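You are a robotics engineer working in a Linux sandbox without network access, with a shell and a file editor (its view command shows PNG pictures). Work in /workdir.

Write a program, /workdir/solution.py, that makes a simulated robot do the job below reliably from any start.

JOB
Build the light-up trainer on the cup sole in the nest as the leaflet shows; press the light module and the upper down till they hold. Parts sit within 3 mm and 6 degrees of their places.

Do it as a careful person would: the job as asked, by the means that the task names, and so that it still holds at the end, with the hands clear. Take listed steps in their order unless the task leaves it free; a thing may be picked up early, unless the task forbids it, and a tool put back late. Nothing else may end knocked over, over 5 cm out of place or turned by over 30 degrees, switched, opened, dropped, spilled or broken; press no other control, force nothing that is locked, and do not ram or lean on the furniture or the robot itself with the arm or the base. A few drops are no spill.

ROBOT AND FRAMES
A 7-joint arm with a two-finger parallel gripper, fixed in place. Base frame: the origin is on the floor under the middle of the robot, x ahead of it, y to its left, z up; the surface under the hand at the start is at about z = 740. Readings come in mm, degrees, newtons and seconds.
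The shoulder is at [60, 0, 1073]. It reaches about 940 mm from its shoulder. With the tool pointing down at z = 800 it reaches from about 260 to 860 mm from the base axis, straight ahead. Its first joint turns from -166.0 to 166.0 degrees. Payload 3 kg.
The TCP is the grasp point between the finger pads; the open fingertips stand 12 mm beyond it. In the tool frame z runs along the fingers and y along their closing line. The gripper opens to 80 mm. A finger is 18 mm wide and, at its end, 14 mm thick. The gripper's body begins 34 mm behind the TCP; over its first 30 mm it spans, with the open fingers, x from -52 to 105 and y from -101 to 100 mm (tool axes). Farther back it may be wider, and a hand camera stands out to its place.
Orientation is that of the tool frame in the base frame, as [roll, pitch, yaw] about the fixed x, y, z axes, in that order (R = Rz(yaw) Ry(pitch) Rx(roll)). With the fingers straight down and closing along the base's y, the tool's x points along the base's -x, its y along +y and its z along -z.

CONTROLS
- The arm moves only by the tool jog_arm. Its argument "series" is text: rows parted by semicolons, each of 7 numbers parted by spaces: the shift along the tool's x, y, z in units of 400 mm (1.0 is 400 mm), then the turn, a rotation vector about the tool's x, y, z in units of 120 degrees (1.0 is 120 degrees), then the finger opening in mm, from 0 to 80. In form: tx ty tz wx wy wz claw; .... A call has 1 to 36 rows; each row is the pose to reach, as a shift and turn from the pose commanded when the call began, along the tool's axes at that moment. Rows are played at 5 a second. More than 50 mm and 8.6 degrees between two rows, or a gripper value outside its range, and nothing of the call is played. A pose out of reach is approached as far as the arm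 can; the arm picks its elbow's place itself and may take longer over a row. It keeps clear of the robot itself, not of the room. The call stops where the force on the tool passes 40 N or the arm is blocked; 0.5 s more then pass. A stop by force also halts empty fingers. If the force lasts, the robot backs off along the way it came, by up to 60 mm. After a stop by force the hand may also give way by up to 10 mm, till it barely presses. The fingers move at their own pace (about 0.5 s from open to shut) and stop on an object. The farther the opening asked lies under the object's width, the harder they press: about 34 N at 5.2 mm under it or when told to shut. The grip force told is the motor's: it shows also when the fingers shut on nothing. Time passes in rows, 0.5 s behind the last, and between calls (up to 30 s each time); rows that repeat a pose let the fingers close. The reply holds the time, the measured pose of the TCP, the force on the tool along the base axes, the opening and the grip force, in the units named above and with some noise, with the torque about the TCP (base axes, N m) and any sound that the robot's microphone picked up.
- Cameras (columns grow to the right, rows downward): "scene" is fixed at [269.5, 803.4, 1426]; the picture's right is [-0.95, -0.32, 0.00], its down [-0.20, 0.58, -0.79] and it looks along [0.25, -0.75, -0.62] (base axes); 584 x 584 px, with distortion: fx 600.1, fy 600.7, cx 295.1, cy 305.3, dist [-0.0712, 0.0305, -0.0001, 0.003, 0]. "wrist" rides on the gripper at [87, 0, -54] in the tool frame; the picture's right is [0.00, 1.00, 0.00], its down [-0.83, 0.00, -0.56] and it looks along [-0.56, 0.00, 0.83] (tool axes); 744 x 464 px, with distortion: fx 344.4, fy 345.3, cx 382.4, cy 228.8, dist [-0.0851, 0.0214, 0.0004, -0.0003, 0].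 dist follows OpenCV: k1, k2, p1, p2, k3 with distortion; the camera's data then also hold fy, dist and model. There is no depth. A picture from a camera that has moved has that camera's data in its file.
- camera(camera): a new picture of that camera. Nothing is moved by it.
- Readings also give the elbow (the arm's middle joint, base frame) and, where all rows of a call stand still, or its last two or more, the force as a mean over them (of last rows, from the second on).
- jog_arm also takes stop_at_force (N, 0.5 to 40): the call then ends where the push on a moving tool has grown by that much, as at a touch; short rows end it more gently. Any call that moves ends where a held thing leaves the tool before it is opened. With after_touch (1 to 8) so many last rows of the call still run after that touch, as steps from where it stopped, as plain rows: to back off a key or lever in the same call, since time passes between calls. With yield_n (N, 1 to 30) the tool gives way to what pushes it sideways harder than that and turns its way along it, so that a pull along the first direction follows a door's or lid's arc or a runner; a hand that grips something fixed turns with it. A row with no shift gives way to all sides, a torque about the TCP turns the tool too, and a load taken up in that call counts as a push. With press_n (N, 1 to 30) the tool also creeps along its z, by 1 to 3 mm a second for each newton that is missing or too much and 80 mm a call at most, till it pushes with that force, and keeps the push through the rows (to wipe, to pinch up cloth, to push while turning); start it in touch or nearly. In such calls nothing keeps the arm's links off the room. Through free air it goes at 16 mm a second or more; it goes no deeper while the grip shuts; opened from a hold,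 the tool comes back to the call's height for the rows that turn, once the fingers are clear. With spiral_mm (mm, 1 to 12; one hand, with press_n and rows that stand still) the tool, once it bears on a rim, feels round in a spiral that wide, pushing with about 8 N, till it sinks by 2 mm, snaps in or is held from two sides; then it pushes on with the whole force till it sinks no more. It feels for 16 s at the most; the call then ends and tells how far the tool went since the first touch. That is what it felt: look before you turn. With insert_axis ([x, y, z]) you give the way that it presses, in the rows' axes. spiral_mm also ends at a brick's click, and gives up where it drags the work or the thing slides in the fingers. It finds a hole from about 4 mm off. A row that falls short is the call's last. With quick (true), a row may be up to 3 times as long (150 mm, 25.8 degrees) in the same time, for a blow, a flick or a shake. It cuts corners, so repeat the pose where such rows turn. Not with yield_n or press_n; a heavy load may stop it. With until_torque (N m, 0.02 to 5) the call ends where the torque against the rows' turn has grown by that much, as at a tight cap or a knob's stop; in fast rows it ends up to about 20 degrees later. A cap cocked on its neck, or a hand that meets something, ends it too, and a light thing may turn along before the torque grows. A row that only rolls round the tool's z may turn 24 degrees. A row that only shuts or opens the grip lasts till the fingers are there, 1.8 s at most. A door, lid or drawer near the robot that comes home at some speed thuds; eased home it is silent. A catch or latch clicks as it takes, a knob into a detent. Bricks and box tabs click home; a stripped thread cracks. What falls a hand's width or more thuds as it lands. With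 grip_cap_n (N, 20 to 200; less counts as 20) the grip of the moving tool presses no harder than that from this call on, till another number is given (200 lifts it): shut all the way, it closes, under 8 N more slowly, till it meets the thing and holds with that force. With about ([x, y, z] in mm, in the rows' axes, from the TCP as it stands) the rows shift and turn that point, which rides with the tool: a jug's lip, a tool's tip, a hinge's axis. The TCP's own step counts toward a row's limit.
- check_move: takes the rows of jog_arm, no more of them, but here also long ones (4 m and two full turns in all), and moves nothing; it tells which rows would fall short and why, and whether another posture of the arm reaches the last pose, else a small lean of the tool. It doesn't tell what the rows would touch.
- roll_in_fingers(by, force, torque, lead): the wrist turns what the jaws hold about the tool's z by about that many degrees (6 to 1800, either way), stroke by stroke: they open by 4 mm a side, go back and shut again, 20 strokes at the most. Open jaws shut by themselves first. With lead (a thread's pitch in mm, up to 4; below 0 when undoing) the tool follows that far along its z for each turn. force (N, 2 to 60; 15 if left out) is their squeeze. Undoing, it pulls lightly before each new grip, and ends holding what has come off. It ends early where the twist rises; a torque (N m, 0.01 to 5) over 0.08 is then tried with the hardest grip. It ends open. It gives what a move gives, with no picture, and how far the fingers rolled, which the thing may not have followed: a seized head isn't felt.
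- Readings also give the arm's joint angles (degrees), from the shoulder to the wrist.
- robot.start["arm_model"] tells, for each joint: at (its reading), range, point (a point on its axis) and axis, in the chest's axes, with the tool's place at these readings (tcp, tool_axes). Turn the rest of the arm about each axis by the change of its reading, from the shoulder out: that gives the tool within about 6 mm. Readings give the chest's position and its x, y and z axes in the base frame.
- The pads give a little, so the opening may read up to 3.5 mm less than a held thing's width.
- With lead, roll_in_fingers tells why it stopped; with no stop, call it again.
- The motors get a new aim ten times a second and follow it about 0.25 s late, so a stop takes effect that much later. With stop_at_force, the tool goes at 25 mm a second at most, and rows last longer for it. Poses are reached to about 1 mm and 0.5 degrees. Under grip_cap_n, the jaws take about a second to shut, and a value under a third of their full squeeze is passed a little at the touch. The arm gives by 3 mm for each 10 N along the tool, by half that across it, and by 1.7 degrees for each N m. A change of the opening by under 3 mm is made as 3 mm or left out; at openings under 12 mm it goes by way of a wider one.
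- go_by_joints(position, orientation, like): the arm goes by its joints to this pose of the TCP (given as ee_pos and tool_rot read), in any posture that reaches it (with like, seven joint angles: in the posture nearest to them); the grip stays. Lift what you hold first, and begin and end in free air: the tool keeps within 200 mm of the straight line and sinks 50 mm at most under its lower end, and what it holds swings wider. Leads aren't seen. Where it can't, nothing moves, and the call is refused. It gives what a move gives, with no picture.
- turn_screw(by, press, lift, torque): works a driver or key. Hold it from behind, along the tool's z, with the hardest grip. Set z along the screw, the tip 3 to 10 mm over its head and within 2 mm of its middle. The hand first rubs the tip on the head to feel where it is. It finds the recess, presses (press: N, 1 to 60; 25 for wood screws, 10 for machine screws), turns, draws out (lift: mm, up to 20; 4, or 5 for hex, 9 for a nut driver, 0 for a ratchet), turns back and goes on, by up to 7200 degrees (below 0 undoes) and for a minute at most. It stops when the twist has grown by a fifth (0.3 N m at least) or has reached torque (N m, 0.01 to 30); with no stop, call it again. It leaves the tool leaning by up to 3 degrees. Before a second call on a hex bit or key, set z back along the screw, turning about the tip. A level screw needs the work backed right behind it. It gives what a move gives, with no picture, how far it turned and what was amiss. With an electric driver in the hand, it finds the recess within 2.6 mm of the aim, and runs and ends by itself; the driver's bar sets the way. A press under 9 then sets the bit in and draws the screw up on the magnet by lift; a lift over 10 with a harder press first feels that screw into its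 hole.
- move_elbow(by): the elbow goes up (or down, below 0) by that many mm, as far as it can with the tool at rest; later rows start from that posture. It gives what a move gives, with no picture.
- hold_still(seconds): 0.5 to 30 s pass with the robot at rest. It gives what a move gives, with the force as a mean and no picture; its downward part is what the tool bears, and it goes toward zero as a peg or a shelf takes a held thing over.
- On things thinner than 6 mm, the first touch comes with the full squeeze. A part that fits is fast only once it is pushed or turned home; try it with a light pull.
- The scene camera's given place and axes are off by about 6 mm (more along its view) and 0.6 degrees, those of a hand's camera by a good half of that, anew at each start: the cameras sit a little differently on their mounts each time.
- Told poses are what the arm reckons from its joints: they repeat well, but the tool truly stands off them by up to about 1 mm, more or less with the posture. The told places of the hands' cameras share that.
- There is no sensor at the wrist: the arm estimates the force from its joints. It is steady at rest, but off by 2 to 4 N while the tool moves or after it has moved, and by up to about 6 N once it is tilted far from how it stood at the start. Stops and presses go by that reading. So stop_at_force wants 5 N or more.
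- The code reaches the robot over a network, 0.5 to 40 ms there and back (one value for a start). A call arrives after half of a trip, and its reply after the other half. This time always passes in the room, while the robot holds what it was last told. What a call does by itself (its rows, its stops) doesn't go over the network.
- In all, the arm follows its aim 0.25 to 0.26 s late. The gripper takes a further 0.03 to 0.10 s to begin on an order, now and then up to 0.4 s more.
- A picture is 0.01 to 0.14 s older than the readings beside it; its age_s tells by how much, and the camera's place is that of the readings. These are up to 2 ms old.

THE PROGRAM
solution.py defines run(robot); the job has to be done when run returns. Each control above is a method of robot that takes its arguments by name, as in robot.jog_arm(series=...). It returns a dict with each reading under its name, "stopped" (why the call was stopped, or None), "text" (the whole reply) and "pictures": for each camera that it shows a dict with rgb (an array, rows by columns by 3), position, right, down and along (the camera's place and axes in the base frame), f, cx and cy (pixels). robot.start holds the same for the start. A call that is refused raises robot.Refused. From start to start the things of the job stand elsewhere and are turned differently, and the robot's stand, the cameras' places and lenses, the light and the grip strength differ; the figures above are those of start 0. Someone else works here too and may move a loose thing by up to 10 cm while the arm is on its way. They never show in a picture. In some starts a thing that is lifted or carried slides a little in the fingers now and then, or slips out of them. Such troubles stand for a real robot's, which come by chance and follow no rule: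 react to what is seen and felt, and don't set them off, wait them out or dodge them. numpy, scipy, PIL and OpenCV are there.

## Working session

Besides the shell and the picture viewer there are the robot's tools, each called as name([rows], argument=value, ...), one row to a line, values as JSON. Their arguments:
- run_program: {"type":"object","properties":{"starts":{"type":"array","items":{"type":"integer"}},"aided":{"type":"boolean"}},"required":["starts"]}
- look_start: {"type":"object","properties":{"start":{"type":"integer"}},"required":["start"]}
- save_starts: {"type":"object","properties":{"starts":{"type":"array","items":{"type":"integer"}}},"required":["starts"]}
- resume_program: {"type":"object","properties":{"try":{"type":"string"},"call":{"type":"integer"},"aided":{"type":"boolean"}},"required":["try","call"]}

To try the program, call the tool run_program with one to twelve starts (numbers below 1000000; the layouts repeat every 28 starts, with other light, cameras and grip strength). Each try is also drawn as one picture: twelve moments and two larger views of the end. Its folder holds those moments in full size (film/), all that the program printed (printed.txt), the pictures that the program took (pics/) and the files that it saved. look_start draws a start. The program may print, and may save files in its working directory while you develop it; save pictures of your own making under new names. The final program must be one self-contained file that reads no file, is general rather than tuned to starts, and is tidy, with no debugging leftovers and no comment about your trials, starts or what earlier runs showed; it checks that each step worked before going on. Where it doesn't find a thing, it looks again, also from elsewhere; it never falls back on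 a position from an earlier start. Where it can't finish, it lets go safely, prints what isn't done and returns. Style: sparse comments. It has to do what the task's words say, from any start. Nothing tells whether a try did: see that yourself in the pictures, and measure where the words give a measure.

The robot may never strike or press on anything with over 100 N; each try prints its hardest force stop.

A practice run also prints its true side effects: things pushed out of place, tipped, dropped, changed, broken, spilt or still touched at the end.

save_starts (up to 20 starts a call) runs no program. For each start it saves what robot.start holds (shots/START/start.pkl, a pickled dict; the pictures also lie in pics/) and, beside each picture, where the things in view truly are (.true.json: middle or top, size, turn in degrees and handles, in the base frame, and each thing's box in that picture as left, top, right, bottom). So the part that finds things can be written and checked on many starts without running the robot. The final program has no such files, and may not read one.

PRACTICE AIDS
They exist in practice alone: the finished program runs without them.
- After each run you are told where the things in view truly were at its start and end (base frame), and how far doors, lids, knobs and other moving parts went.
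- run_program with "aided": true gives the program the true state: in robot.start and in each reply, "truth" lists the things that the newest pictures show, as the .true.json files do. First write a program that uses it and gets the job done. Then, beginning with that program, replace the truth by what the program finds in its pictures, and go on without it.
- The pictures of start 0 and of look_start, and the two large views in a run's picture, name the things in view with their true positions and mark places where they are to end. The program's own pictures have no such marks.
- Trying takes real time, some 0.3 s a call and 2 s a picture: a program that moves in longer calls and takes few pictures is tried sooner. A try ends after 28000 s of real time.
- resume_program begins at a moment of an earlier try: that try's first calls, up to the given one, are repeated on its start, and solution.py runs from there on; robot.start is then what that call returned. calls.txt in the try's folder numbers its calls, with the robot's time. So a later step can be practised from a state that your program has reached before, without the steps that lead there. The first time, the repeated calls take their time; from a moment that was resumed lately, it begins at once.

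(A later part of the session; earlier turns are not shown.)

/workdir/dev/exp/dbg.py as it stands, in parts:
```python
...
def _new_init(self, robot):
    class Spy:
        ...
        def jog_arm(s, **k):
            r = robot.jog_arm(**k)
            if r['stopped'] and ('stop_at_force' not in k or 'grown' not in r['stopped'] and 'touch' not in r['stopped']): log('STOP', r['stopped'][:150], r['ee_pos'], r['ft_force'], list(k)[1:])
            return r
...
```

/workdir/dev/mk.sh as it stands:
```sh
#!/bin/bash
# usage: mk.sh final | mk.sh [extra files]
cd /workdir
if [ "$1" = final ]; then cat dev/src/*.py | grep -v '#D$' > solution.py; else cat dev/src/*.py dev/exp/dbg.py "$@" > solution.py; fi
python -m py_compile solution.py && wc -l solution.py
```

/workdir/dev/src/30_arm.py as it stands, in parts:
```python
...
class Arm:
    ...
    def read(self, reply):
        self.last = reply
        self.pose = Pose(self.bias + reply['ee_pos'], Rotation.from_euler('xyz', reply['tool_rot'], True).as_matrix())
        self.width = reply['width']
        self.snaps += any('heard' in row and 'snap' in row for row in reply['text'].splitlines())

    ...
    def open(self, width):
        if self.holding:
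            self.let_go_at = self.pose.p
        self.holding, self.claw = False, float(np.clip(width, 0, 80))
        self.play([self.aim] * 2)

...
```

```bash
cd /workdir && python - <<'E'
s=open('dev/exp/dbg.py').read()
s=s.replace("""'grown' not in r['stopped'] and 'touch' not in r['stopped']""","""'as much as was asked' not in r['stopped']""")
open('dev/exp/dbg.py','w').write(s)
E
for s in 6 20 19; do echo "=== $s"; grep -v 'as much as was asked' runs/033_start$s/log.txt | grep -n -B6 -A12 'Trouble' | cut -c1-200 | head -70; done
```

```text
=== 6
66-  398 p49 last look arch support (0.0 0.1 2.9 | 0.1 0.0 -0.0) [0.99 1.   1.  ] opening 64.1
67-  410 p50 gripped 47.2 held (0.5 0.0 -0.1 | 0.0 0.0 0.0) seen (0.4 0.0 -1.1 | -0.0 1.1 -0.0) 0.65 N 24.4
68-  431 p51 examine arch support [((567.5 449.1 740.0 | 0.0 0.0 130.8), 0.9)]
69-  436 p52 last look arch support (-0.6 0.6 0.0 | 0.0 0.0 -0.1) [0.99 1.   0.94] opening 34.0
70-  448 p53 gripped 17.2 held (0.3 0.0 0.1 | 0.0 0.0 0.0) seen (0.2 -0.0 -0.7 | -0.0 0.8 -0.0) 0.88 N 24.8
71-  449 p53 STOP stopped in row 9: the held thing left the tool; the commanded pose is now the measured one [448.2, 530.4, 828.7] [1.0, -0.9, -0.5] []
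72:  452 p53 Trouble: the part left the fingers
73-  452 p53   at (89.4 31.6 67.3 | -179.8 0.0 -92.0) 8.2 stopped in row 9: the held thing left the tool; the commanded pose is now the measured one [('cup s', 1, 1, 5, 0, 0)]
74-  466 p56 strays [((517.9 463.3 749.6 | -92.5 -84.8 -49.0), 0.75)]
75-  466 p56 search arch support ((186.0 33.9 -11.9 | -92.5 -84.8 -4.0), array([186.79,  41.34, -11.93]), True) [('cup s', 1, 1, 5, 0, 0)]
76-  469 p57 examine arch support [((516.9 463.2 749.0 | -37.0 90.0 0.0), 0.87)]
77-  469 p57 shift arch support [ 45. 658. 758. -99.   0.   0.] [ 42. 678. 758.  84.   0.   0.]
78-  482 p58 last look arch support (0.0 0.7 -0.5 | 0.1 0.0 -0.0) [0.97 1.   0.47] opening 31.8
79-  491 p59 gripped 17.2 held (-0.1 0.0 -0.0 | 0.0 0.0 0.0) seen (-0.1 0.0 0.8 | -0.0 0.2 -0.0) 0.52 N 29.0
80-  513 p60 examine arch support [((566.7 450.1 740.0 | 0.0 0.0 35.7), 0.92)]
81-  515 p61 last look arch support (0.2 -0.4 0.0 | 0.0 0.0 0.1) [1.   1.   0.91] opening 34.0
82-  521 p62 gripped 16.8 held (-0.1 0.0 -0.1 | 0.0 0.0 0.0) seen (-0.1 0.0 -0.4 | -0.0 0.3 -0.0) 0.8 N 25.5
83-  530 p63 track [-0.83 -0.21  0.03] 126 0.26
84-  530 p63 hover arch support slide [-0.  -0.   0.1] -0.0 0.84 16.8 24.9
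--
129-  790 p92 examine lasted upper [((43.4 655.9 780.5 | 96.0 -5.4 140.5), 0.99)]
130-  793 p93   refined (43.0 656.1 779.8 | 95.7 -5.3 140.3)
131-  793 p93 shift lasted upper [ 82. 711. 763. 150.  14.  13.] [ 87. 620. 858.  93. -71.  -3.]
132-  800 p94 last look lasted upper (0.2 -0.0 -0.3 | 0.0 0.1 -0.0) [0.96 0.99 0.57] opening 79.0
133-  806 p95 gripped 61.1 held (-0.2 0.0 -0.1 | 0.0 0.0 0.0) seen (-0.3 0.0 -1.2 | -0.0 0.8 -0.0) 0.61 N 28.8
134-  806 p95 STOP stopped in row 5: the held thing left the tool; the commanded pose is now the measured one [163.6, 703.7, 787.1] [-0.4, 1.1, -0.9] []
135:  808 p95 Trouble: the part left the fingers
136-  808 p95   at (-233.8 -45.9 25.6 | -174.3 17.4 96.7) 53.8 stopped in row 5: the held thing left the tool; the commanded pose is now the measured one [('cup s', 1, 1, 5, 0, 0)]
137-  822 p98 strays [((40.0 670.2 766.4 | 88.7 -5.6 137.1), 0.62), ((44.9 661.8 745.5 | 80.5 2.3 141.5), 0.61), ((40.4 669.7 769.5 | 90.9 -6.0 137.0), 0.63)]
138-  822 p98 search lasted upper ((-297.4 -156.5 8.0 | 90.9 -6.0 -178.1), array([-299.27,  -99.03,    8.45]), False) [('cup s', 1, 1, 5, 0, 0)]
139-  822 p98 shift lasted upper [ 82. 718. 761. -33.  19.  18.] [ 84. 726. 858.  36.  34. -47.]
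140-  827 p99 last look lasted upper (-3.5 0.3 -1.4 | 0.2 1.7 -0.0) [0.96 0.5  0.25] opening 74.0
141-  834 p100 gripped 61.7 held (0.3 0.0 0.4 | 0.0 0.0 0.0) seen (0.1 0.0 1.4 | 0.0 1.1 -0.0) 0.14 N 28.6
142-  856 p101 examine lasted upper [((47.2 745.4 740.0 | 0.0 0.0 -160.1), 0.95)]
143-  860 p102 examine lasted upper [((47.4 745.2 740.0 | 0.0 0.0 -160.5), 0.98)]
144-  862 p103 examine lasted upper [((47.1 745.8 740.0 | 0.0 0.0 -160.0), 0.98)]
145-  867 p104 last look lasted upper (0.3 0.2 0.0 | 0.0 0.0 -0.1) [0.96 1.   0.61] opening 79.0
146-  873 p105 gripped 61.1 held (-0.2 0.0 -0.3 | 0.0 0.0 0.0) seen (-0.2 0.0 -0.9 | -0.0 0.3 -0.0) 0.48 N 29.2
147-  873 p105 STOP stopped in row 5: the held thing left the tool; the commanded pose is now the measured one [107.4, 767.8, 878.3] [-0.4, -1.2, -0.8] []
148:  875 p105 Trouble: the part left the fingers
149-  875 p105   at (-318.8 -40.1 116.8 | -179.8 0.0 -25.3) 54.5 stopped in row 5: the held thing left the tool; the commanded pose is now the measured one [('cup s', 1, 1, 5, 0, 0)]
150-  890 p108 strays [((46.7 750.0 739.6 | -3.2 0.4 -158.2), 0.87), ((46.7 750.0 739.6 | -3.1 0.4 -158.3), 0.87), ((46.7 750.0 739.6 | -3.1 0.4 -158.3), 0.87)]
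151-  890 p108 search lasted upper ((-349.6 -95.2 -21.9 | -3.2 0.4 -113.4), array([-345.56,  -97.38,   35.44]), True) [('cup s', 1, 1, 5, 0, 0)]
152-  894 p109 examine lasted upper [((47.6 746.8 740.0 | 0.0 0.0 -159.8), 0.97)]
153-  900 p110 last look lasted upper (-0.1 0.4 0.0 | 0.0 0.0 -0.3) [0.96 1.   0.6 ] opening 79.0
154-  906 p111 gripped 61.1 held (-0.6 0.0 0.2 | 0.0 0.0 0.0) seen (-0.5 0.0 -0.3 | -0.0 -0.1 0.0) 0.47 N 29.0
155-  914 p112 hover lasted upper slide [ 0.01 -0.    6.23] 1.3 0.42 61.1 29.0
156-  919 p112 lower [0. 0.] [-0.31  0.53  1.81] tip 126.61
157-  929 p112 felt [-50.    0.  131.4] 2.21
158-  930 p112 press 12 [-50.47   1.24 133.41] 0
159-  932 p112 press 22 [-50.4    1.45 131.71] 1
160-  936 p113 sits lasted upper (0.2 0.7 0.0 | 0.0 0.0 -0.2) 0.78 0.93 [('laste', 0, 2, 75, 0, 0), ('cup s', 1, 1, 5, 0, 0)]
=== 20
69-  430 p52 lower [0. 0.] [ 0.15 -0.1  -1.03] tip 3.68
70-  436 p52 felt [9.  0.  8.4] -0.62
71-  440 p53 sits arch support (-0.3 -0.1 0.0 | 0.0 0.0 0.0) 0.99 1.0 [('arch ', 9, -1, 0, 0, 0), ('cup s', 1, 0, 4, 0, 0)]
72-  443 p54 examine forefoot pod [((399.5 310.6 740.0 | 0.0 0.0 -33.6), 0.89), ((577.9 303.9 740.0 | 0.0 0.0 18.8), 0.97)]
73-  446 p55 last look forefoot pod (0.0 0.4 0.0 | 0.0 0.0 0.0) [1.   1.   0.84] opening 36.0
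74-  455 p55 missed 11.0 20.0
75:  458 p55 Trouble: the fingers missed the forefoot pod
76-  458 p55   at (111.0 -159.2 46.0 | -179.9 0.0 -93.7) 36.0 None [('cup s', 1, 0, 4, 0, 0)]
77-  460 p56 examine forefoot pod [((370.6 256.6 740.0 | 0.0 0.0 -9.2), 0.97)]
78-  464 p57 examine forefoot pod [((370.0 256.6 740.0 | 0.0 0.0 -38.6), 0.91), ((576.3 304.2 740.0 | 0.0 0.0 -19.5), 0.96)]
79-  467 p58 examine forefoot pod [((369.9 257.3 740.0 | 0.0 0.0 -7.7), 0.96), ((576.0 304.2 740.0 | 0.0 0.0 17.0), 0.96)]
80-  470 p59 last look forefoot pod (0.9 -0.5 0.0 | 0.0 0.0 0.0) [0.99 1.   0.93] opening 36.0
81-  477 p60 gripped 17.4 held (0.1 0.0 0.2 | 0.0 0.0 0.0) seen (-0.0 0.0 -1.6 | -0.0 0.9 -0.0) 0.8 N 34.8
82-  483 p61 track [-0.47 -0.42  0.05] 65 0.09
83-  483 p61 hover forefoot pod slide [-0.01 -0.    0.12] -0.2 0.67 17.4 35.0
84-  495 p61 lower [0. 0.] [ 0.09  0.8  -1.42] tip 3.41
85-  502 p61 felt [44.  20.   8.4] -1.09
86-  506 p62 sits forefoot pod (-0.2 0.8 0.0 | 0.0 0.0 0.0) 0.69 1.0 [('foref', 44, 21, 0, -129, 0), ('cup s', 0, 1, 4, 0, 0)]
87-  509 p63 examine forefoot pod [((575.7 303.5 740.0 | 0.0 0.0 -6.5), 0.94)]
--
116-  676 p80 last look lasted upper (-1.3 0.2 0.8 | 0.0 0.5 -0.0) [0.88 0.46 0.46] opening 79.0
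117-  683 p81 gripped 61.5 held (0.3 0.0 -0.0 | 0.0 0.0 0.0) seen (-0.1 0.0 0.1 | -0.0 5.2 0.0) 0.29 N 34.8
118-  707 p82 examine lasted upper [((173.4 681.1 740.0 | 0.0 0.0 179.8), 0.97)]
119-  709 p83 last look lasted upper (0.5 -0.2 0.0 | 0.0 0.0 0.5) [0.97 1.   0.59] opening 79.0
120-  717 p84 gripped 60.9 held (0.3 0.0 0.5 | 0.0 0.0 0.0) seen (0.2 0.0 -1.0 | 0.0 0.2 0.0) 0.66 N 35.5
121-  717 p84 STOP stopped in row 5: the held thing left the tool; the commanded pose is now the measured one [236.9, 680.4, 879.0] [0.0, -0.3, 0.8] []
122:  718 p84 Trouble: the part left the fingers
123-  718 p84   at (-266.0 -11.1 116.7 | 180.0 0.0 -45.2) 53.9 stopped in row 5: the held thing left the tool; the commanded pose is now the measured one [('cup s', 1, 0, 4, 0, 0)]
124-  733 p87 strays [((173.0 683.9 740.5 | -2.8 -0.0 -178.3), 0.87), ((173.0 683.9 740.6 | -2.8 -0.0 -178.3), 0.87), ((173.0 683.8 740.5 | -2.7 -0.0 -178.4), 0.87)]
125-  733 p87 search lasted upper ((-313.4 -54.0 -21.8 | -2.8 -0.0 -133.4), array([-310.38,  -56.85,   35.57]), True) [('cup s', 1, 0, 4, 0, 0)]
126-  738 p88 examine lasted upper [((172.7 680.2 740.0 | 0.0 0.0 -179.4), 0.96)]
127-  743 p89 last look lasted upper (-0.8 -0.1 0.0 | 0.0 0.0 -0.4) [0.98 1.   0.59] opening 79.0
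128-  750 p90 gripped 60.9 held (0.0 0.0 -0.2 | 0.0 0.0 0.0) seen (-0.2 -0.0 -1.7 | 0.0 1.2 -0.0) 0.44 N 34.9
129-  763 p91 hover lasted upper slide [-0.01  0.    0.24] -0.3 0.4 60.9 34.8
130-  773 p91 lower [0. 0.] [ 0.07 -0.7   0.77] tip 118.99
131-  783 p91 felt [-50.    0.  131.4] 1.79
132-  784 p91 press 12 [-50.37   0.16 132.99] 0
133-  786 p91 press 22 [-50.88   1.38 131.29] 1
134-  790 p92 sits lasted upper (-0.3 0.7 0.0 | 0.0 0.0 -0.6) 0.81 0.95 [('laste', 1, 1, 74, 0, 0), ('cup s', 1, 1, 4, 0, 0)]
=== 19
```

```bash
cd /workdir && dev/mk.sh
```

```text
1740 solution.py
```

run_program(starts=[0,4,7,9,10,11,12,13], aided=true)

```text
start 0: the program ran to its end; ended at 722 s after 487 calls; force stops 0; side effects: none; picture: runs/034_start0/film.png
truly, at the start (base frame, mm): heel pod middle [715.0, -16.0, 747.0], turned -103.0 degrees; heel pod middle [791.0, -176.0, 747.0], turned 96.0 degrees; heel pod middle [521.0, -209.0, 747.0], turned 138.0 degrees; forefoot pod middle [468.0, -222.0, 747.0], turned -56.0 degrees; forefoot pod middle [645.0, -246.0, 747.0], turned -31.0 degrees; light bar middle [589.0, -125.0, 747.0], turned 85.0 degrees; light bar middle [489.0, -314.0, 747.0], turned -155.0 degrees; arch support middle [769.0, -222.0, 747.0], turned -67.0 degrees; toe pad middle [741.0, 45.0, 748.0], turned 159.0 degrees; midsole middle [471.0, 299.0, 744.0], turned 91.0 degrees; light module middle [481.0, 123.0, 747.0], turned 67.0 degrees; lasted upper middle [675.0, 348.0, 774.0], turned 114.0 degrees; side ring middle [549.0, -560.0, 750.0], turned -92.0 degrees
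truly, at the end (base frame, mm): lasted upper middle [611.0, 47.0, 836.0], turned -90.0 degrees; cup sole middle [611.0, 47.0, 766.0], turned -90.0 degrees; leaflet middle [932.0, 23.0, 873.0], turned -90.0 degrees
The trainer is built.

start 4: the program ran to its end; ended at 806 s after 532 calls; force stops 0; side effects: none; picture: runs/034_start4/film.png
truly, at the start (base frame, mm): heel pod middle [264.0, 656.0, 747.0], turned 64.0 degrees; heel pod middle [431.0, 628.0, 747.0], turned 8.0 degrees; heel pod middle [267.0, 407.0, 747.0], turned 119.0 degrees; forefoot pod middle [213.0, 490.0, 747.0], turned -166.0 degrees; forefoot pod middle [239.0, 537.0, 747.0], turned -94.0 degrees; light bar middle [202.0, 779.0, 747.0], turned -16.0 degrees; light bar middle [84.0, 695.0, 747.0], turned -116.0 degrees; arch support middle [340.0, 650.0, 747.0], turned 33.0 degrees; toe pad middle [-43.0, 753.0, 748.0], turned -106.0 degrees; midsole middle [40.0, 433.0, 744.0], turned -12.0 degrees; light module middle [315.0, 379.0, 747.0], turned 20.0 degrees; lasted upper middle [-335.0, 560.0, 774.0], turned -151.0 degrees; cup sole middle [54.0, 611.0, 766.0], turned 0.0 degrees
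truly, at the end (base frame, mm): lasted upper middle [53.0, 611.0, 836.0], turned 0.0 degrees; cup sole middle [53.0, 611.0, 766.0], turned 0.0 degrees; leaflet middle [48.0, 915.0, 873.0], turned 3.0 degrees
Trouble: the heel pod is not where it was seen
The trainer is built.

start 7: the program ran to its end; ended at 926 s after 621 calls; force stops 0; side effects: none; picture: runs/034_start7/film.png
truly, at the start (base frame, mm): heel pod middle [598.0, 463.0, 747.0], turned -68.0 degrees; heel pod middle [658.0, 281.0, 747.0], turned -157.0 degrees; heel pod middle [861.0, 263.0, 747.0], turned 144.0 degrees; forefoot pod middle [551.0, 228.0, 747.0], turned 53.0 degrees; forefoot pod middle [691.0, 413.0, 747.0], turned -86.0 degrees; light bar middle [460.0, 121.0, 747.0], turned 123.0 degrees; light bar middle [725.0, 444.0, 747.0], turned 143.0 degrees; arch support middle [675.0, 190.0, 747.0], turned -105.0 degrees; toe pad middle [812.0, 308.0, 748.0], turned -53.0 degrees; midsole middle [295.0, 364.0, 744.0], turned 98.0 degrees; light module middle [639.0, 94.0, 747.0], turned 78.0 degrees; lasted upper middle [340.0, 733.0, 774.0], turned -1.0 degrees; cup sole middle [540.0, 394.0, 766.0], turned -45.0 degrees
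truly, at the end (base frame, mm): lasted upper middle [541.0, 394.0, 836.0], turned -45.0 degrees; cup sole middle [541.0, 394.0, 766.0], turned -45.0 degrees; leaflet middle [756.0, 624.0, 873.0], turned -45.0 degrees
Trouble: the heel pod is not where it was seen
solution.py:1303: UserWarning: Gimbal lock detected. Setting third angle to zero since it is not possible to uniquely determine all angles.
  log('examine', kind.name, [(p.pose, round(p.score, 2)) for p in found])  #D
The trainer is built.

start 9: the program ran to its end; ended at 878 s after 591 calls; force stops 0; side effects: none; picture: runs/034_start9/film.png
truly, at the start (base frame, mm): heel pod middle [619.0, 45.0, 747.0], turned -65.0 degrees; heel pod middle [627.0, -72.0, 747.0], turned -149.0 degrees; heel pod middle [608.0, -344.0, 747.0], turned -4.0 degrees; forefoot pod middle [539.0, -275.0, 747.0], turned 35.0 degrees; forefoot pod middle [859.0, -116.0, 747.0], turned 109.0 degrees; light bar middle [810.0, -181.0, 747.0], turned -8.0 degrees; light bar middle [573.0, -190.0, 747.0], turned -11.0 degrees; arch support middle [703.0, -265.0, 747.0], turned 164.0 degrees; toe pad middle [767.0, -240.0, 748.0], turned 131.0 degrees; midsole middle [552.0, 220.0, 744.0], turned -7.0 degrees; light module middle [770.0, -314.0, 747.0], turned 56.0 degrees; lasted upper middle [790.0, 247.0, 774.0], turned -97.0 degrees; cup sole middle [711.0, -3.0, 766.0], turned -90.0 degrees
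truly, at the end (base frame, mm): lasted upper middle [711.0, -3.0, 836.0], turned -90.0 degrees; cup sole middle [711.0, -3.0, 766.0], turned -90.0 degrees; leaflet middle [1018.0, 55.0, 873.0], turned -87.0 degrees
solution.py:1303: UserWarning: Gimbal lock detected. Setting third angle to zero since it is not possible to uniquely determine all angles.
  log('examine', kind.name, [(p.pose, round(p.score, 2)) for p in found])  #D
Trouble: the part left the fingers
Trouble: no clear way was found
Trouble: the part left the fingers
The trainer is built.

start 10: the program ran to its end; ended at 994 s after 695 calls; force stops 0; side effects: none; picture: runs/034_start10/film.png
truly, at the start (base frame, mm): heel pod middle [700.0, -80.0, 747.0], turned -62.0 degrees; heel pod middle [435.0, 141.0, 747.0], turned -46.0 degrees; heel pod middle [626.0, -226.0, 747.0], turned -38.0 degrees; forefoot pod middle [502.0, 67.0, 747.0], turned -161.0 degrees; forefoot pod middle [443.0, -98.0, 747.0], turned 96.0 degrees; light bar middle [706.0, -137.0, 747.0], turned 32.0 degrees; light bar middle [559.0, -81.0, 747.0], turned -73.0 degrees; arch support middle [703.0, -20.0, 747.0], turned -77.0 degrees; toe pad middle [642.0, -137.0, 748.0], turned -169.0 degrees; midsole middle [454.0, 307.0, 744.0], turned -4.0 degrees; light module middle [515.0, -265.0, 747.0], turned -163.0 degrees; lasted upper middle [716.0, 415.0, 774.0], turned -95.0 degrees; cup sole middle [611.0, 97.0, 766.0], turned -90.0 degrees
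truly, at the end (base frame, mm): lasted upper middle [610.0, 97.0, 836.0], turned -90.0 degrees; cup sole middle [610.0, 97.0, 766.0], turned -90.0 degrees; leaflet middle [917.0, 58.0, 873.0], turned -86.0 degrees
Trouble: the light bar is not where it was seen
Trouble: the part left the fingers
Trouble: the part left the fingers
Trouble: the part left the fingers
Trouble: the lasted upper does not go in
The trainer is built.

start 11: the program ran to its end; ended at 729 s after 506 calls; force stops 2, the hardest at 40 N; side effects: none; picture: runs/034_start11/film.png
truly, at the start (base frame, mm): heel pod middle [720.0, 134.0, 747.0], turned 16.0 degrees; heel pod middle [494.0, 317.0, 747.0], turned -148.0 degrees; heel pod middle [618.0, 500.0, 747.0], turned -136.0 degrees; forefoot pod middle [681.0, 219.0, 747.0], turned -99.0 degrees; forefoot pod middle [556.0, 43.0, 747.0], turned -151.0 degrees; light bar middle [508.0, 206.0, 747.0], turned 135.0 degrees; light bar middle [429.0, 386.0, 747.0], turned 146.0 degrees; arch support middle [709.0, 431.0, 747.0], turned -14.0 degrees; toe pad middle [710.0, 352.0, 748.0], turned 40.0 degrees; midsole middle [198.0, 476.0, 744.0], turned 82.0 degrees; light module middle [643.0, 277.0, 747.0], turned 8.0 degrees; lasted upper middle [413.0, 684.0, 774.0], turned 120.0 degrees; cup sole middle [505.0, 429.0, 766.0], turned -45.0 degrees
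truly, at the end (base frame, mm): lasted upper middle [504.0, 430.0, 836.0], turned -45.0 degrees; cup sole middle [505.0, 430.0, 766.0], turned -45.0 degrees; leaflet middle [727.0, 657.0, 873.0], turned -45.0 degrees
The trainer is built.

start 12: the program ran to its end; ended at 237 s after 118 calls; force stops 0; side effects: none; picture: runs/034_start12/film.png
truly, at the start (base frame, mm): heel pod middle [724.0, 400.0, 747.0], turned -161.0 degrees; heel pod middle [542.0, 322.0, 747.0], turned 105.0 degrees; heel pod middle [844.0, 252.0, 747.0], turned -118.0 degrees; forefoot pod middle [577.0, 564.0, 747.0], turned 104.0 degrees; forefoot pod middle [586.0, 95.0, 747.0], turned -163.0 degrees; light bar middle [686.0, 276.0, 747.0], turned -78.0 degrees; light bar middle [781.0, 354.0, 747.0], turned 25.0 degrees; arch support middle [899.0, 276.0, 747.0], turned -83.0 degrees; toe pad middle [657.0, 490.0, 748.0], turned -42.0 degrees; midsole middle [288.0, 610.0, 744.0], turned 152.0 degrees; light module middle [583.0, 238.0, 747.0], turned -110.0 degrees; lasted upper middle [391.0, 809.0, 774.0], turned 37.0 degrees
truly, at the end (base frame, mm): heel pod middle [724.0, 400.0, 747.0], turned -161.0 degrees; heel pod middle [484.0, 520.0, 768.0], turned 149.0 degrees; heel pod middle [844.0, 252.0, 747.0], turned -118.0 degrees; forefoot pod middle [577.0, 564.0, 747.0], turned 104.0 degrees; forefoot pod middle [586.0, 95.0, 747.0], turned -163.0 degrees; light bar middle [686.0, 276.0, 747.0], turned -78.0 degrees; light bar middle [781.0, 354.0, 747.0], turned 25.0 degrees; arch support middle [899.0, 276.0, 747.0], turned -83.0 degrees; toe pad middle [657.0, 490.0, 748.0], turned -42.0 degrees; midsole middle [288.0, 610.0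, 744.0], turned 152.0 degrees; light module middle [583.0, 238.0, 747.0], turned -110.0 degrees; lasted upper middle [391.0, 809.0, 774.0], turned 37.0 degrees; cup sole middle [540.0, 465.0, 766.0], turned -45.0 degrees; leaflet middle [757.0, 652.0, 873.0], turned -46.0 degrees
Trouble: the part left the fingers
Trouble: the heel pod cannot be taken where it lies
Trouble: the heel pod cannot be taken where it lies
Trouble: the heel pod cannot be taken where it lies
Trouble: the heel pod cannot be taken where it lies
Trouble: the heel pod cannot be taken where it lies
Trouble: the heel pod cannot be taken where it lies
Trouble: the heel pod cannot be taken where it lies
Trouble: the heel pod cannot be taken where it lies
Trouble: the heel pod cannot be taken where it lies
Trouble: the heel pod cannot be taken where it lies
Trouble: the heel pod cannot be taken where it lies
Not done: fitting the heel pod, fitting the heel pod, fitting the heel pod, fitting the li

start 13: the program ran to its end; ended at 793 s after 525 calls; force stops 0; side effects: none; picture: runs/034_start13/film.png
truly, at the start (base frame, mm): heel pod middle [635.0, 557.0, 747.0], turned -25.0 degrees; heel pod middle [375.0, 383.0, 747.0], turned -47.0 degrees; heel pod middle [734.0, 472.0, 747.0], turned 85.0 degrees; forefoot pod middle [359.0, 444.0, 747.0], turned -53.0 degrees; forefoot pod middle [553.0, 139.0, 747.0], turned -98.0 degrees; light bar middle [544.0, 528.0, 747.0], turned 152.0 degrees; light bar middle [648.0, 439.0, 747.0], turned 77.0 degrees; arch support middle [725.0, 328.0, 747.0], turned 45.0 degrees; toe pad middle [497.0, 566.0, 748.0], turned 164.0 degrees; midsole middle [94.0, 751.0, 744.0], turned -47.0 degrees; light module middle [622.0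, 360.0, 747.0], turned 66.0 degrees; lasted upper middle [273.0, 803.0, 774.0], turned -30.0 degrees; cup sole middle [399.0, 535.0, 766.0], turned -45.0 degrees
truly, at the end (base frame, mm): lasted upper middle [398.0, 536.0, 836.0], turned -45.0 degrees; cup sole middle [399.0, 536.0, 766.0], turned -45.0 degrees; leaflet middle [621.0, 760.0, 873.0], turned -45.0 degrees
Trouble: the heel pod is not where it was seen
The trainer is built.
```

```bash
cd /workdir && cut -c1-220 runs/034_start12/log.txt | head -50; cat runs/034_start12/calls.txt | sed -n 25,60p | cut -c1-200
```

```text
    5 p1 nest 0.805231 (539.9 464.2 761.6 | 0.0 0.0 -46.0)
   26 p6 calibrated (0.3 1.3 1.2 | 0.2 0.1 -0.7) (540.2 463.8 761.4 | 0.0 0.0 -44.6) 0.15391009382478255
   33 p7 leaflet (22.1 -32.4 0.0 | 0.0 0.0 -0.8) [0.89 1.   0.81]
   62 p15 survey [('heel pod', [846.0, 252.0, 748.0], 0, 0.94), ('light bar', [783.0, 353.0, 748.0], 0, 0.86), ('toe pad', [657.0, 490.0, 748.0], 0, 0.9), ('light module', [583.0, 238.0, 748.0], 0, 0.97), ('forefoot pod'
   66 p16 examine heel pod [((542.9 321.1 740.0 | 0.0 0.0 -18.8), 0.96), ((726.3 401.5 740.0 | 0.0 0.0 -7.7), 1.0)]
   69 p17 last look heel pod (0.0 -0.7 0.0 | 0.0 0.0 0.0) [1. 1. 1.] opening 36.0
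   77 p18 gripped 17.3 held (-0.1 0.0 -0.1 | 0.0 0.0 0.0) seen (-0.3 -0.0 -1.3 | -0.0 0.8 -0.0) 0.72 N 37.8
   82 p19 track [ 0.41  0.66 -0.  ] 206 0.12
   82 p19 hover heel pod slide [-0.   0.   0.3] -0.1 0.9 17.3 37.9
   82 p19 STOP stopped in row 3: the held thing left the tool; the commanded pose is now the measured one [489.8, 513.7, 806.2] [2.1, -1.7, -0.4] []
   83 p19 Trouble: the part left the fingers
   83 p19   at (-70.5 -0.5 44.6 | -179.7 -0.1 -0.0) 11.6 stopped in row 3: the held thing left the tool; the commanded pose is now the measured one [('heel ', -80, -1, 44, -161, 1), ('cup s', -1, 0, 5, 0, 0)]
   96 p22 strays [((484.5 519.5 763.4 | -1.7 -0.7 156.5), 0.9)]
   96 p22 search heel pod ((-78.6 -0.2 2.0 | -1.7 -0.7 -158.9), array([-78.46,  -0.35,   9.5 ]), False) [('heel ', -79, 0, 7, -166, 0), ('cup s', -1, 0, 5, 0, 0)]
   96 p22 Trouble: the heel pod cannot be taken where it lies
   96 p22   at (-67.0 3.0 123.2 | -180.0 -17.1 -135.3) 0.0 None [('heel ', -79, 0, 7, -166, 0), ('cup s', -1, 0, 5, 0, 0)]
  110 p25 strays [((484.5 519.6 762.7 | 0.7 -1.7 70.9), 0.9)]
  110 p25 search heel pod ((-78.6 -0.1 1.3 | 0.7 -1.7 115.5), array([-78.46,  -0.26,   8.82]), False) [('heel ', -79, 0, 7, -166, 0), ('cup s', -1, 0, 5, 0, 0)]
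  110 p25 Trouble: the heel pod cannot be taken where it lies
  110 p25   at (-81.6 -4.5 124.2 | 179.9 -16.9 55.4) 0.0 None [('heel ', -79, 0, 7, -166, 0), ('cup s', -1, 0, 5, 0, 0)]
  123 p28 strays [((484.5 519.6 763.0 | -1.4 0.3 165.8), 0.9)]
  123 p28 search heel pod ((-78.6 -0.1 1.6 | -1.4 0.3 -149.6), array([-78.56,  -0.3 ,   9.11]), False) [('heel ', -79, 0, 7, -166, 0), ('cup s', -1, 0, 5, 0, 0)]
  123 p28 Trouble: the heel pod cannot be taken where it lies
  123 p28   at (-75.1 2.7 123.8 | -180.0 -17.0 -134.7) 0.0 None [('heel ', -79, 0, 7, -166, 0), ('cup s', -1, 0, 5, 0, 0)]
  137 p31 strays [((484.6 519.6 762.8 | -1.1 0.7 -157.4), 0.89)]
  137 p31 search heel pod ((-78.6 -0.1 1.3 | -1.1 0.7 -112.8), array([-78.48,  -0.22,   8.84]), False) [('heel ', -79, 0, 7, -166, 0), ('cup s', -1, 0, 5, 0, 0)]
  137 p31 Trouble: the heel pod cannot be taken where it lies
  137 p31   at (-81.2 -4.8 124.0 | 180.0 -16.9 55.2) 0.0 None [('heel ', -79, 0, 7, -166, 0), ('cup s', -1, 0, 5, 0, 0)]
  150 p34 strays [((484.5 519.6 763.0 | -0.8 -1.4 134.0), 0.92)]
  150 p34 search heel pod ((-78.7 -0.1 1.6 | -0.8 -1.4 178.6), array([-78.47,  -0.22,   9.08]), False) [('heel ', -79, 0, 7, -166, 0), ('cup s', -1, 0, 5, 0, 0)]
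  150 p34 Trouble: the heel pod cannot be taken where it lies
  150 p34   at (-74.6 2.5 124.4 | -179.8 -17.0 -134.8) 0.0 None [('heel ', -79, 0, 7, -166, 0), ('cup s', -1, 0, 5, 0, 0)]
  164 p37 strays [((484.5 519.9 763.1 | 3.2 0.8 -9.8), 0.9)]
  164 p37 search heel pod ((-78.8 0.1 1.7 | 3.2 0.8 34.8), array([-78.52,  -0.18,   9.14]), False) [('heel ', -79, 0, 7, -166, 0), ('cup s', -1, 0, 5, 0, 0)]
  164 p37 Trouble: the heel pod cannot be taken where it lies
  164 p37   at (-80.9 -4.5 123.9 | -179.9 -16.9 55.3) 0.0 None [('heel ', -79, 0, 7, -166, 0), ('cup s', -1, 0, 5, 0, 0)]
  177 p40 strays [((484.7 519.7 763.3 | -1.5 0.0 167.8), 0.93)]
  177 p40 search heel pod ((-78.6 0.1 1.9 | -1.5 0.0 -147.6), array([-78.44,  -0.1 ,   9.42]), False) [('heel ', -79, 0, 7, -166, 0), ('cup s', -1, 0, 5, 0, 0)]
  177 p40 Trouble: the heel pod cannot be taken where it lies
  177 p40   at (-74.9 3.1 123.4 | -179.9 -16.9 -134.9) 0.0 None [('heel ', -79, 0, 7, -166, 0), ('cup s', -1, 0, 5, 0, 0)]
  191 p43 strays [((484.6 519.5 763.2 | -1.2 0.4 -155.0), 0.85)]
  191 p43 search heel pod ((-78.5 -0.2 1.7 | -1.2 0.4 -110.4), array([-78.4 ,  -0.26,   9.25]), False) [('heel ', -79, 0, 7, -166, 0), ('cup s', -1, 0, 5, 0, 0)]
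  191 p43 Trouble: the heel pod cannot be taken where it lies
  191 p43   at (-81.2 -4.1 124.0 | 179.9 -16.9 55.1) 0.0 None [('heel ', -79, 0, 7, -166, 0), ('cup s', -1, 0, 5, 0, 0)]
  204 p46 strays [((484.6 519.5 763.4 | 0.9 0.9 -67.3), 0.89)]
  204 p46 search heel pod ((-78.5 -0.1 2.0 | 0.9 0.9 -22.7), array([-78.43,  -0.26,   9.48]), False) [('heel ', -79, 0, 7, -166, 0), ('cup s', -1, 0, 5, 0, 0)]
  204 p46 Trouble: the heel pod cannot be taken where it lies
  204 p46   at (-74.0 3.1 123.6 | -179.9 -16.9 -134.7) 0.0 None [('heel ', -79, 0, 7, -166, 0), ('cup s', -1, 0, 5, 0, 0)]
  218 p49 strays [((484.5 519.5 763.2 | -1.5 -0.8 164.1), 0.89)]
  218 p49 search heel pod ((-78.6 -0.2 1.8 | -1.5 -0.8 -151.3), array([-78.37,  -0.36,   9.28]), False) [('heel ', -79, 0, 7, -166, 0), ('cup s', -1, 0, 5, 0, 0)]
25 42.9 s camera
26 46.3 s jog_arm
27 47.1 s move_elbow
28 47.1 s camera
29 51.4 s jog_arm
30 51.5 s camera
31 54.9 s jog_arm
32 54.9 s camera
33 58.0 s jog_arm
34 58.1 s camera
35 61.7 s jog_arm
36 61.7 s camera
37 66.0 s jog_arm
38 66.1 s camera
39 69.0 s jog_arm
40 69.1 s camera
41 70.2 s jog_arm
42 72.2 s jog_arm
43 73.1 s jog_arm
44 74.2 s jog_arm
45 75.8 s jog_arm
46 76.8 s jog_arm
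47 76.8 s camera
48 78.3 s jog_arm
49 82.1 s jog_arm
50 82.1 s camera
51 83.2 s jog_arm
52 85.6 s jog_arm
53 85.6 s camera
54 89.4 s jog_arm
55 89.4 s camera
56 96.4 s jog_arm
57 96.4 s camera
58 100.9 s jog_arm
59 100.9 s camera
60 104.7 s jog_arm
```

```bash
cd /workdir && for s in 11 9 10; do echo "=== $s"; grep -n -B4 -A8 'Trouble\|STOP' runs/034_start$s/log.txt | cut -c1-190 | head -90; done
```

```text
=== 11
45-  297 p42 track [ 0.3   0.35 -0.18] 146 0.11
46-  297 p42 hover light bar slide [ 0.   -0.   -0.23] 2.7 0.9 28.9 27.7
47-  309 p42 lower [0. 0.] [0.24 0.19 2.  ] tip 6.5
48-  311 p42   pressed [0.24 0.47 0.9 ] tip 5.4
49:  311 p42 STOP stopped in row 2: the force on the tool passed its limit at 40 N (the readings are from after the stop); the commanded pose is now the measured one [472.1, 431.4, 781.5] [-
50-  318 p42 felt [-27.  -22.    8.4] -1.6
51-  322 p43 sits light bar (-0.4 -0.6 0.0 | 0.0 0.0 0.4) 0.76 1.0 [('light', -27, -26, 0, 179, 0), ('light', -26, 24, 0, 0, 0), ('cup s', 1, 0, 4, 0, 0)]
52-  326 p44 examine light module [((643.7 276.9 740.0 | 0.0 0.0 8.1), 0.77)]
53-  330 p45 last look light module (-0.2 0.9 0.0 | 0.0 0.0 0.3) [0.85 1.   0.7 ] opening 44.0
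54-  338 p46 gripped 26.8 held (0.4 0.0 0.1 | 0.0 0.0 0.0) seen (0.5 0.0 0.2 | -0.0 -1.4 -0.0) 0.63 N 34.3
55-  343 p47 track [-0.46 -0.64 -0.72] 187 0.12
56-  343 p47 hover light module slide [-0.   -0.    0.07] 0.4 0.47 26.8 34.5
57-  351 p47 lower [0. 0.] [0.02 0.05 1.92] tip 6.63
58:  351 p47 STOP stopped in row 2: the force on the tool passed its limit at 40 N (the readings are from after the stop); the commanded pose is now the measured one [484.4, 449.7, 781.3] [0
59-  358 p47 felt [-29.    0.    8.4] 0.23
60-  359 p47 press 12 [-29.41   0.7    8.53] 0
61-  361 p47 press 22 [-29.54   0.11   7.83] 1
62-  365 p48 sits light module (-0.7 0.6 0.0 | 0.0 0.0 1.0) 0.65 0.81 [('light', -29, 0, 1, 0, 0), ('cup s', 0, 1, 4, 0, 0)]
63-  369 p49 examine arch support [((708.8 432.1 740.0 | 0.0 0.0 165.7), 0.91)]
64-  372 p50 last look arch support (0.7 -0.0 0.0 | 0.0 0.0 0.2) [0.99 1.   0.97] opening 34.0
65-  383 p51 gripped 16.9 held (-0.2 0.0 -0.2 | 0.0 0.0 0.0) seen (-0.2 0.0 -0.2 | 0.0 -0.2 0.0) 0.79 N 24.1
66-  388 p52 track [-0.08  0.98  0.66] 126 0.14
=== 9
53-  334 p44 examine light module [((655.6 -356.5 754.0 | -117.3 90.0 0.0), 0.91)]
54-  334 p44 shift light module [-30. 681. 768. -32. -15. -24.] [-30. 679. 761. 148. -26. -42.]
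55-  344 p45 last look light module (0.0 0.2 -1.0 | -0.5 0.0 0.0) [0.79 1.   0.66] opening 38.2
56-  352 p46 gripped 21.1 held (-0.1 0.0 0.2 | 0.0 0.0 0.0) seen (-0.7 -0.0 0.4 | -0.0 4.2 -0.0) 0.28 N 25.2
57:  354 p46 STOP stopped in row 36: the held thing left the tool; the commanded pose is now the measured one [646.7, -342.7, 811.2] [-1.3, 0.2, -0.8] []
58:  362 p46 Trouble: the part left the fingers
59-  362 p46   at (339.6 -65.7 50.0 | -169.0 -46.8 13.3) 13.2 stopped in row 36: the held thing left the tool; the commanded pose is now the measured one [('cup s', 1, 0, 5, 0, 0)]
60-  374 p49 strays [((659.5 -361.6 739.8 | 0.8 -0.9 4.1), 0.74)]
61-  374 p49 search light module ((358.8 -52.6 -21.4 | 0.8 -0.9 93.8), array([358.93, -52.72, -13.91]), True) [('cup s', 1, 0, 5, 0, 0)]
62-  376 p50 examine light module [((659.1 -361.7 740.0 | 0.0 0.0 4.1), 0.82)]
63-  380 p51 last look light module (0.4 0.3 0.0 | 0.0 0.0 -0.1) [0.79 1.   0.68] opening 44.0
64-  390 p52 gripped 26.8 held (0.2 0.0 0.0 | 0.0 0.0 0.0) seen (0.3 0.0 -0.2 | 0.0 -1.1 -0.0) 0.52 N 30.9
65-  397 p53 track [-0.09 -0.5   0.02] 188 0.08
66-  397 p53 hover light module slide [ 0.   -0.    0.11] 1.0 0.37 26.8 31.1
--
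70-  420 p53 press 22 [-29.53  -0.04   9.24] 1
71-  423 p54 sits light module (-0.3 -0.4 0.0 | 0.0 0.0 -0.2) 0.68 0.8 [('light', -29, 1, 2, 179, 0), ('cup s', 1, 0, 5, 0, 0)]
72-  426 p55 examine arch support [((710.0 -266.5 749.0 | -163.9 90.0 0.0), 0.85)]
73-  426 p55 shift arch support [-22. 687. 759. 186.   4. -38.] [-23. 668. 761.   7.   4. -32.]
74:  426 p55 Trouble: no clear way was found
75-  426 p55   at (267.8 5.2 89.7 | 179.8 -20.1 -120.3) 0.0 None [('light', -29, 1, 2, 179, 0), ('cup s', 1, 0, 5, 0, 0)]
76-  432 p56 examine arch support [((709.9 -266.7 749.0 | -164.1 90.0 0.0), 0.85)]
77-  432 p56 shift arch support [-22. 696. 760.   6.   3. -28.] [-22. 679. 756.  66. -38.  17.]
78-  438 p57 last look arch support (0.0 -0.3 0.2 | 0.0 0.0 -0.0) [0.97 1.   0.41] opening 64.0
79-  446 p58 gripped 47.3 held (-0.2 0.0 -0.0 | 0.0 0.0 0.0) seen (-0.2 -0.0 -0.2 | 0.0 0.0 0.0) 0.51 N 25.9
80-  462 p59 examine arch support [((677.2 -266.9 749.0 | -46.1 90.0 0.0), 0.82)]
81-  462 p59 shift arch support [-24. 671. 758.  70.  26. -10.] [-22. 677. 762.  68. -46.  18.]
82-  467 p60 last look arch support (0.0 -0.3 1.4 | -0.0 0.0 0.0) [1.   1.   0.58] opening 64.0
--
103-  610 p74 sits forefoot pod (0.2 0.7 0.0 | 0.0 0.0 0.0) 0.72 1.0 [('foref', 44, 21, 1, 156, 0), ('cup s', 1, 1, 5, 0, 0)]
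104-  614 p75 examine forefoot pod [((539.2 -275.2 740.0 | 0.0 0.0 -9.9), 0.96)]
105-  616 p76 last look forefoot pod (-0.6 -0.1 0.0 | 0.0 0.0 0.0) [1.   1.   0.67] opening 36.0
106-  628 p77 gripped 18.0 held (0.5 0.0 -0.1 | 0.0 0.0 0.0) seen (0.4 0.0 -1.2 | -0.0 0.8 -0.0) 0.42 N 21.7
107:  630 p77 STOP stopped in row 8: the held thing left the tool; the commanded pose is now the measured one [626.2, -177.4, 814.2] [-2.3, -0.1, -0.9] []
108:  631 p77 Trouble: the part left the fingers
109-  631 p77   at (174.6 -85.5 52.9 | -180.0 0.3 77.1) 11.0 stopped in row 8: the held thing left the tool; the commanded pose is now the measured one [('foref', 44, 21, 1, 156, 0), ('cup s
110-  647 p80 strays [((601.8 -209.3 739.8 | 0.5 -1.1 -132.5), 0.99)]
111-  647 p80 search forefoot pod ((206.6 -109.9 -21.4 | 0.5 -1.1 -42.9), array([ 206.45, -109.85,  -13.9 ]), True) [('foref', 44, 21, 1, 156, 0), ('cup s', 1, 1, 5, 0, 0)]
112-  649 p81 examine forefoot pod [((601.7 -209.2 740.0 | 0.0 0.0 8.3), 0.97)]
113-  652 p82 last look forefoot pod (0.1 0.4 0.0 | 0.0 0.0 0.0) [1.   1.   0.83] opening 36.0
114-  664 p83 gripped 17.6 held (0.4 0.0 0.3 | 0.0 0.0 0.0) seen (0.2 -0.0 -0.4 | -0.0 1.4 0.0) 0.92 N 31.3
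115-  670 p84 track [-0.4  -0.    0.09] 60 0.13
116-  670 p84 hover forefoot pod slide [0.   0.   0.01] 0.1 0.69 17.6 31.0
=== 10
29-  212 p29 felt [-64.  -15.5   8.4] -0.52
30-  216 p30 sits heel pod (-0.2 -1.1 0.0 | 0.0 0.0 0.0) 0.62 0.98 [('heel ', -64, 16, 0, 56, 0), ('heel ', -90, 1, 0, 53, 0), ('heel ', -65, -15, 0, 90, 0), ('cup s', 0, 0, 4, 0, 0)]
31-  219 p31 examine light bar [((705.5 -138.0 740.0 | 0.0 0.0 32.5), 0.87)]
32-  222 p32 last look light bar (0.0 0.0 0.0 | 0.0 0.0 0.0) [0. 1. 0.] opening 46.0
33:  222 p32 Trouble: the light bar is not where it was seen
34-  222 p32   at (232.7 90.6 45.9 | -179.9 -0.4 -148.0) 45.8 None [('heel ', -64, 16, 0, 56, 0), ('heel ', -90, 1, 0, 53, 0), ('heel ', -65, -15, 0, 90, 0), ('cup s', 0, 0, 4, 0, 0)]
35-  225 p33 examine light bar [((690.0 -86.4 740.0 | 0.0 0.0 28.3), 0.96)]
36-  229 p34 examine light bar [((690.9 -86.0 740.0 | 0.0 0.0 28.3), 0.86), ((557.0 -83.0 740.0 | 0.0 0.0 109.0), 0.89)]
37-  231 p35 examine light bar [((691.3 -86.3 740.0 | 0.0 0.0 28.1), 0.88), ((558.1 -83.8 740.0 | 0.0 0.0 108.2), 0.91)]
38-  236 p36 last look light bar (0.3 -0.0 0.0 | 0.0 0.0 0.5) [0.93 1.   0.83] opening 46.0
39-  242 p37 gripped 28.6 held (0.1 0.0 -0.2 | 0.0 0.0 0.0) seen (0.4 0.0 -0.4 | 0.0 -1.9 0.0) 0.7 N 37.7
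40-  248 p38 track [-0.68 -0.48 -0.05] 234 0.15
41-  248 p38 hover light bar slide [-0.01 -0.    0.42] -2.4 0.91 28.6 37.5
--
71-  414 p53 sits light module (-0.3 0.8 0.0 | 0.0 0.0 0.5) 0.66 0.81 [('light', -30, 1, 1, 0, 0), ('cup s', 0, 1, 4, 0, 0)]
72-  416 p54 examine arch support [((703.1 -21.8 740.0 | 0.0 0.0 103.9), 0.95)]
73-  419 p55 last look arch support (-0.2 0.5 0.0 | 0.0 0.0 0.0) [1.   0.93 0.96] opening 34.0
74-  425 p56 gripped 16.8 held (-0.0 0.0 0.3 | 0.0 0.0 0.0) seen (0.0 0.0 0.2 | 0.0 -0.2 0.0) 0.23 N 26.1
75:  427 p56 STOP stopped in row 6: the held thing left the tool; the commanded pose is now the measured one [668.9, 24.3, 828.4] [0.2, -0.7, 0.4] []
76:  428 p56 Trouble: the part left the fingers
77-  428 p56   at (73.5 57.9 66.6 | -179.7 0.3 -82.1) 10.1 stopped in row 6: the held thing left the tool; the commanded pose is now the measured one [('cup s', 0, 1, 4, 0, 0)]
78-  442 p59 strays [((699.0 36.3 744.0 | 13.9 4.3 126.3), 0.75)]
79-  442 p59 search arch support ((61.7 88.3 -17.7 | 13.9 4.3 -144.5), array([ 60.16,  89.45, -10.44]), False) [('cup s', 0, 1, 4, 0, 0)]
80-  442 p59 shift arch support [  3. 636. 764.  33.  -0.   0.] [ -9. 684. 766. 135.   0.  -0.]
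81-  448 p60 last look arch support (-0.6 -0.9 0.2 | 0.0 -0.1 -0.3) [0.99 1.   0.57] opening 24.5
82-  454 p61 gripped 16.8 held (-0.0 0.0 -0.3 | 0.0 0.0 0.0) seen (-0.0 -0.0 -2.3 | -0.0 0.2 -0.0) 0.28 N 37.9
83-  470 p62 examine arch support [((731.3 -99.8 740.0 | 0.0 0.0 37.1), 0.87)]
84-  474 p63 last look arch support (-0.3 -0.8 0.0 | 0.0 0.0 -0.0) [1.  1.  0.9] opening 34.0
--
124-  695 p88   refined (773.7 411.3 779.6 | 95.1 -5.2 -94.2)
125-  695 p88 shift lasted upper [ 39. 774. 764. 140. -35. -32.] [ 31. 684. 858.  -1.  -1. -41.]
126-  702 p89 last look lasted upper (-2.1 0.2 -0.1 | 0.0 0.4 -0.0) [0.88 0.63 0.51] opening 79.0
127-  709 p90 gripped 61.0 held (0.1 0.0 -0.3 | 0.0 0.0 0.0) seen (0.2 0.0 4.6 | -0.0 11.5 0.0) 0.36 N 38.0
128:  710 p90 STOP stopped in row 5: the held thing left the tool; the commanded pose is now the measured one [665.3, 481.9, 896.2] [-1.9, -0.3, 1.9] []
129:  712 p90 Trouble: the part left the fingers
130-  712 p90   at (-383.9 62.4 134.4 | 172.7 -46.7 90.0) 54.0 stopped in row 5: the held thing left the tool; the commanded pose is now the measured one [('cup s', 0, 2, 4, 0, 0)]
131-  726 p93 strays [((753.9 401.8 781.4 | 96.4 -5.1 -101.1), 0.88), ((753.9 401.8 781.4 | 96.4 -5.1 -101.1), 0.88), ((753.9 401.8 781.4 | 96.4 -5.1 -101.1), 0.88)]
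132-  726 p93 search lasted upper ((-302.6 149.9 19.8 | 96.4 -5.1 -12.0), array([-314.09,   93.73,   14.74]), True) []
133-  730 p94 examine lasted upper [((752.9 402.3 780.5 | 96.0 -5.4 -100.9), 0.99)]
134-  734 p95   refined (752.5 402.1 780.6 | 95.6 -5.0 -100.9)
135-  734 p95 shift lasted upper [ 39. 766. 764. 132. -34. -23.] [ 32. 715. 858.  28.  22. -42.]
136-  740 p96 last look lasted upper (-2.2 0.1 -1.0 | 0.1 0.6 -0.1) [0.82 0.57 0.41] opening 79.0
137-  747 p97 gripped 61.0 held (0.3 0.0 0.4 | 0.0 0.0 0.0) seen (0.8 0.0 4.1 | 0.0 12.1 -0.0) 0.35 N 38.0
138:  749 p97 STOP stopped in row 36: the held thing left the tool; the commanded pose is now the measured one [665.3, 381.1, 909.8] [-2.4, 1.0, -1.6] []
139:  757 p97 Trouble: the part left the fingers
140-  757 p97   at (-283.1 60.8 148.0 | 179.7 47.9 -31.0) 54.0 stopped in row 36: the held thing left the tool; the commanded pose is now the measured one [('cup s', 0, 2, 4, 0, 0)]
141-  773 p100 strays [((612.6 410.9 740.3 | -1.4 0.2 151.7), 0.85), ((613.2 411.9 740.3 | -2.3 0.2 152.3), 0.85), ((612.5 410.7 740.3 | -1.2 0.2 151.6), 0.85)]
142-  773 p100 search lasted upper ((-313.8 8.7 -21.4 | -1.2 0.2 -119.3), array([-311.63,    7.25,   36.1 ]), True) [('cup s', 0, 2, 4, 0, 0)]
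143-  778 p101 examine lasted upper [((612.1 409.9 740.0 | 0.0 0.0 151.6), 0.98)]
144-  783 p102 last look lasted upper (-0.6 0.8 0.0 | 0.0 0.0 -0.4) [0.96 1.   0.61] opening 79.0
145-  790 p103 gripped 61.0 held (0.2 0.0 0.3 | 0.0 0.0 0.0) seen (0.2 0.0 0.3 | 0.0 0.1 0.0) 0.65 N 38.0
146-  799 p104 hover lasted upper slide [-0.   -0.    6.31] 1.6 0.41 60.7 36.9
147-  808 p104 lower [0. 0.] [-0.23  0.09  5.53] tip 130.5
--
169-  920 p104   pressed [-2.41  1.23  5.33] tip 130.3
170-  927 p104 lower [-1.9 -1.1] [-2.25 -1.07  5.63] tip 130.6
171-  929 p104   pressed [-2.35 -1.07  5.53] tip 130.5
172-  934 p104 lower [ 0.  -2.2] [-0.45 -1.3   7.33] tip 132.3
173:  936 p104 Trouble: the lasted upper does not go in
174-  936 p104   at (-63.1 -0.5 148.7 | -179.9 1.5 90.0) 60.7 None [('laste', -1, 1, 99, 0, 1), ('cup s', 0, 2, 4, 0, 0)]
175-  953 p105 examine lasted upper [((391.7 220.8 740.0 | 0.0 0.0 -60.2), 0.97)]
176-  956 p106 last look lasted upper (-0.9 0.9 0.0 | 0.0 0.0 0.5) [0.96 1.   0.5 ] opening 79.0
177-  963 p107 gripped 61.0 held (-0.2 0.0 -0.6 | 0.0 0.0 0.0) seen (-0.3 -0.0 -2.2 | 0.0 0.7 0.0) 0.61 N 38.0
178-  969 p108 hover lasted upper slide [ 0.01  0.   -0.22] 0.4 0.5 61.0 38.4
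179-  976 p108 lower [0. 0.] [-0.22  0.8   1.34] tip 119.18
180-  985 p108 felt [-50.    0.  131.4] 1.68
181-  987 p108 press 12 [-50.72   1.06 133.18] 0
```

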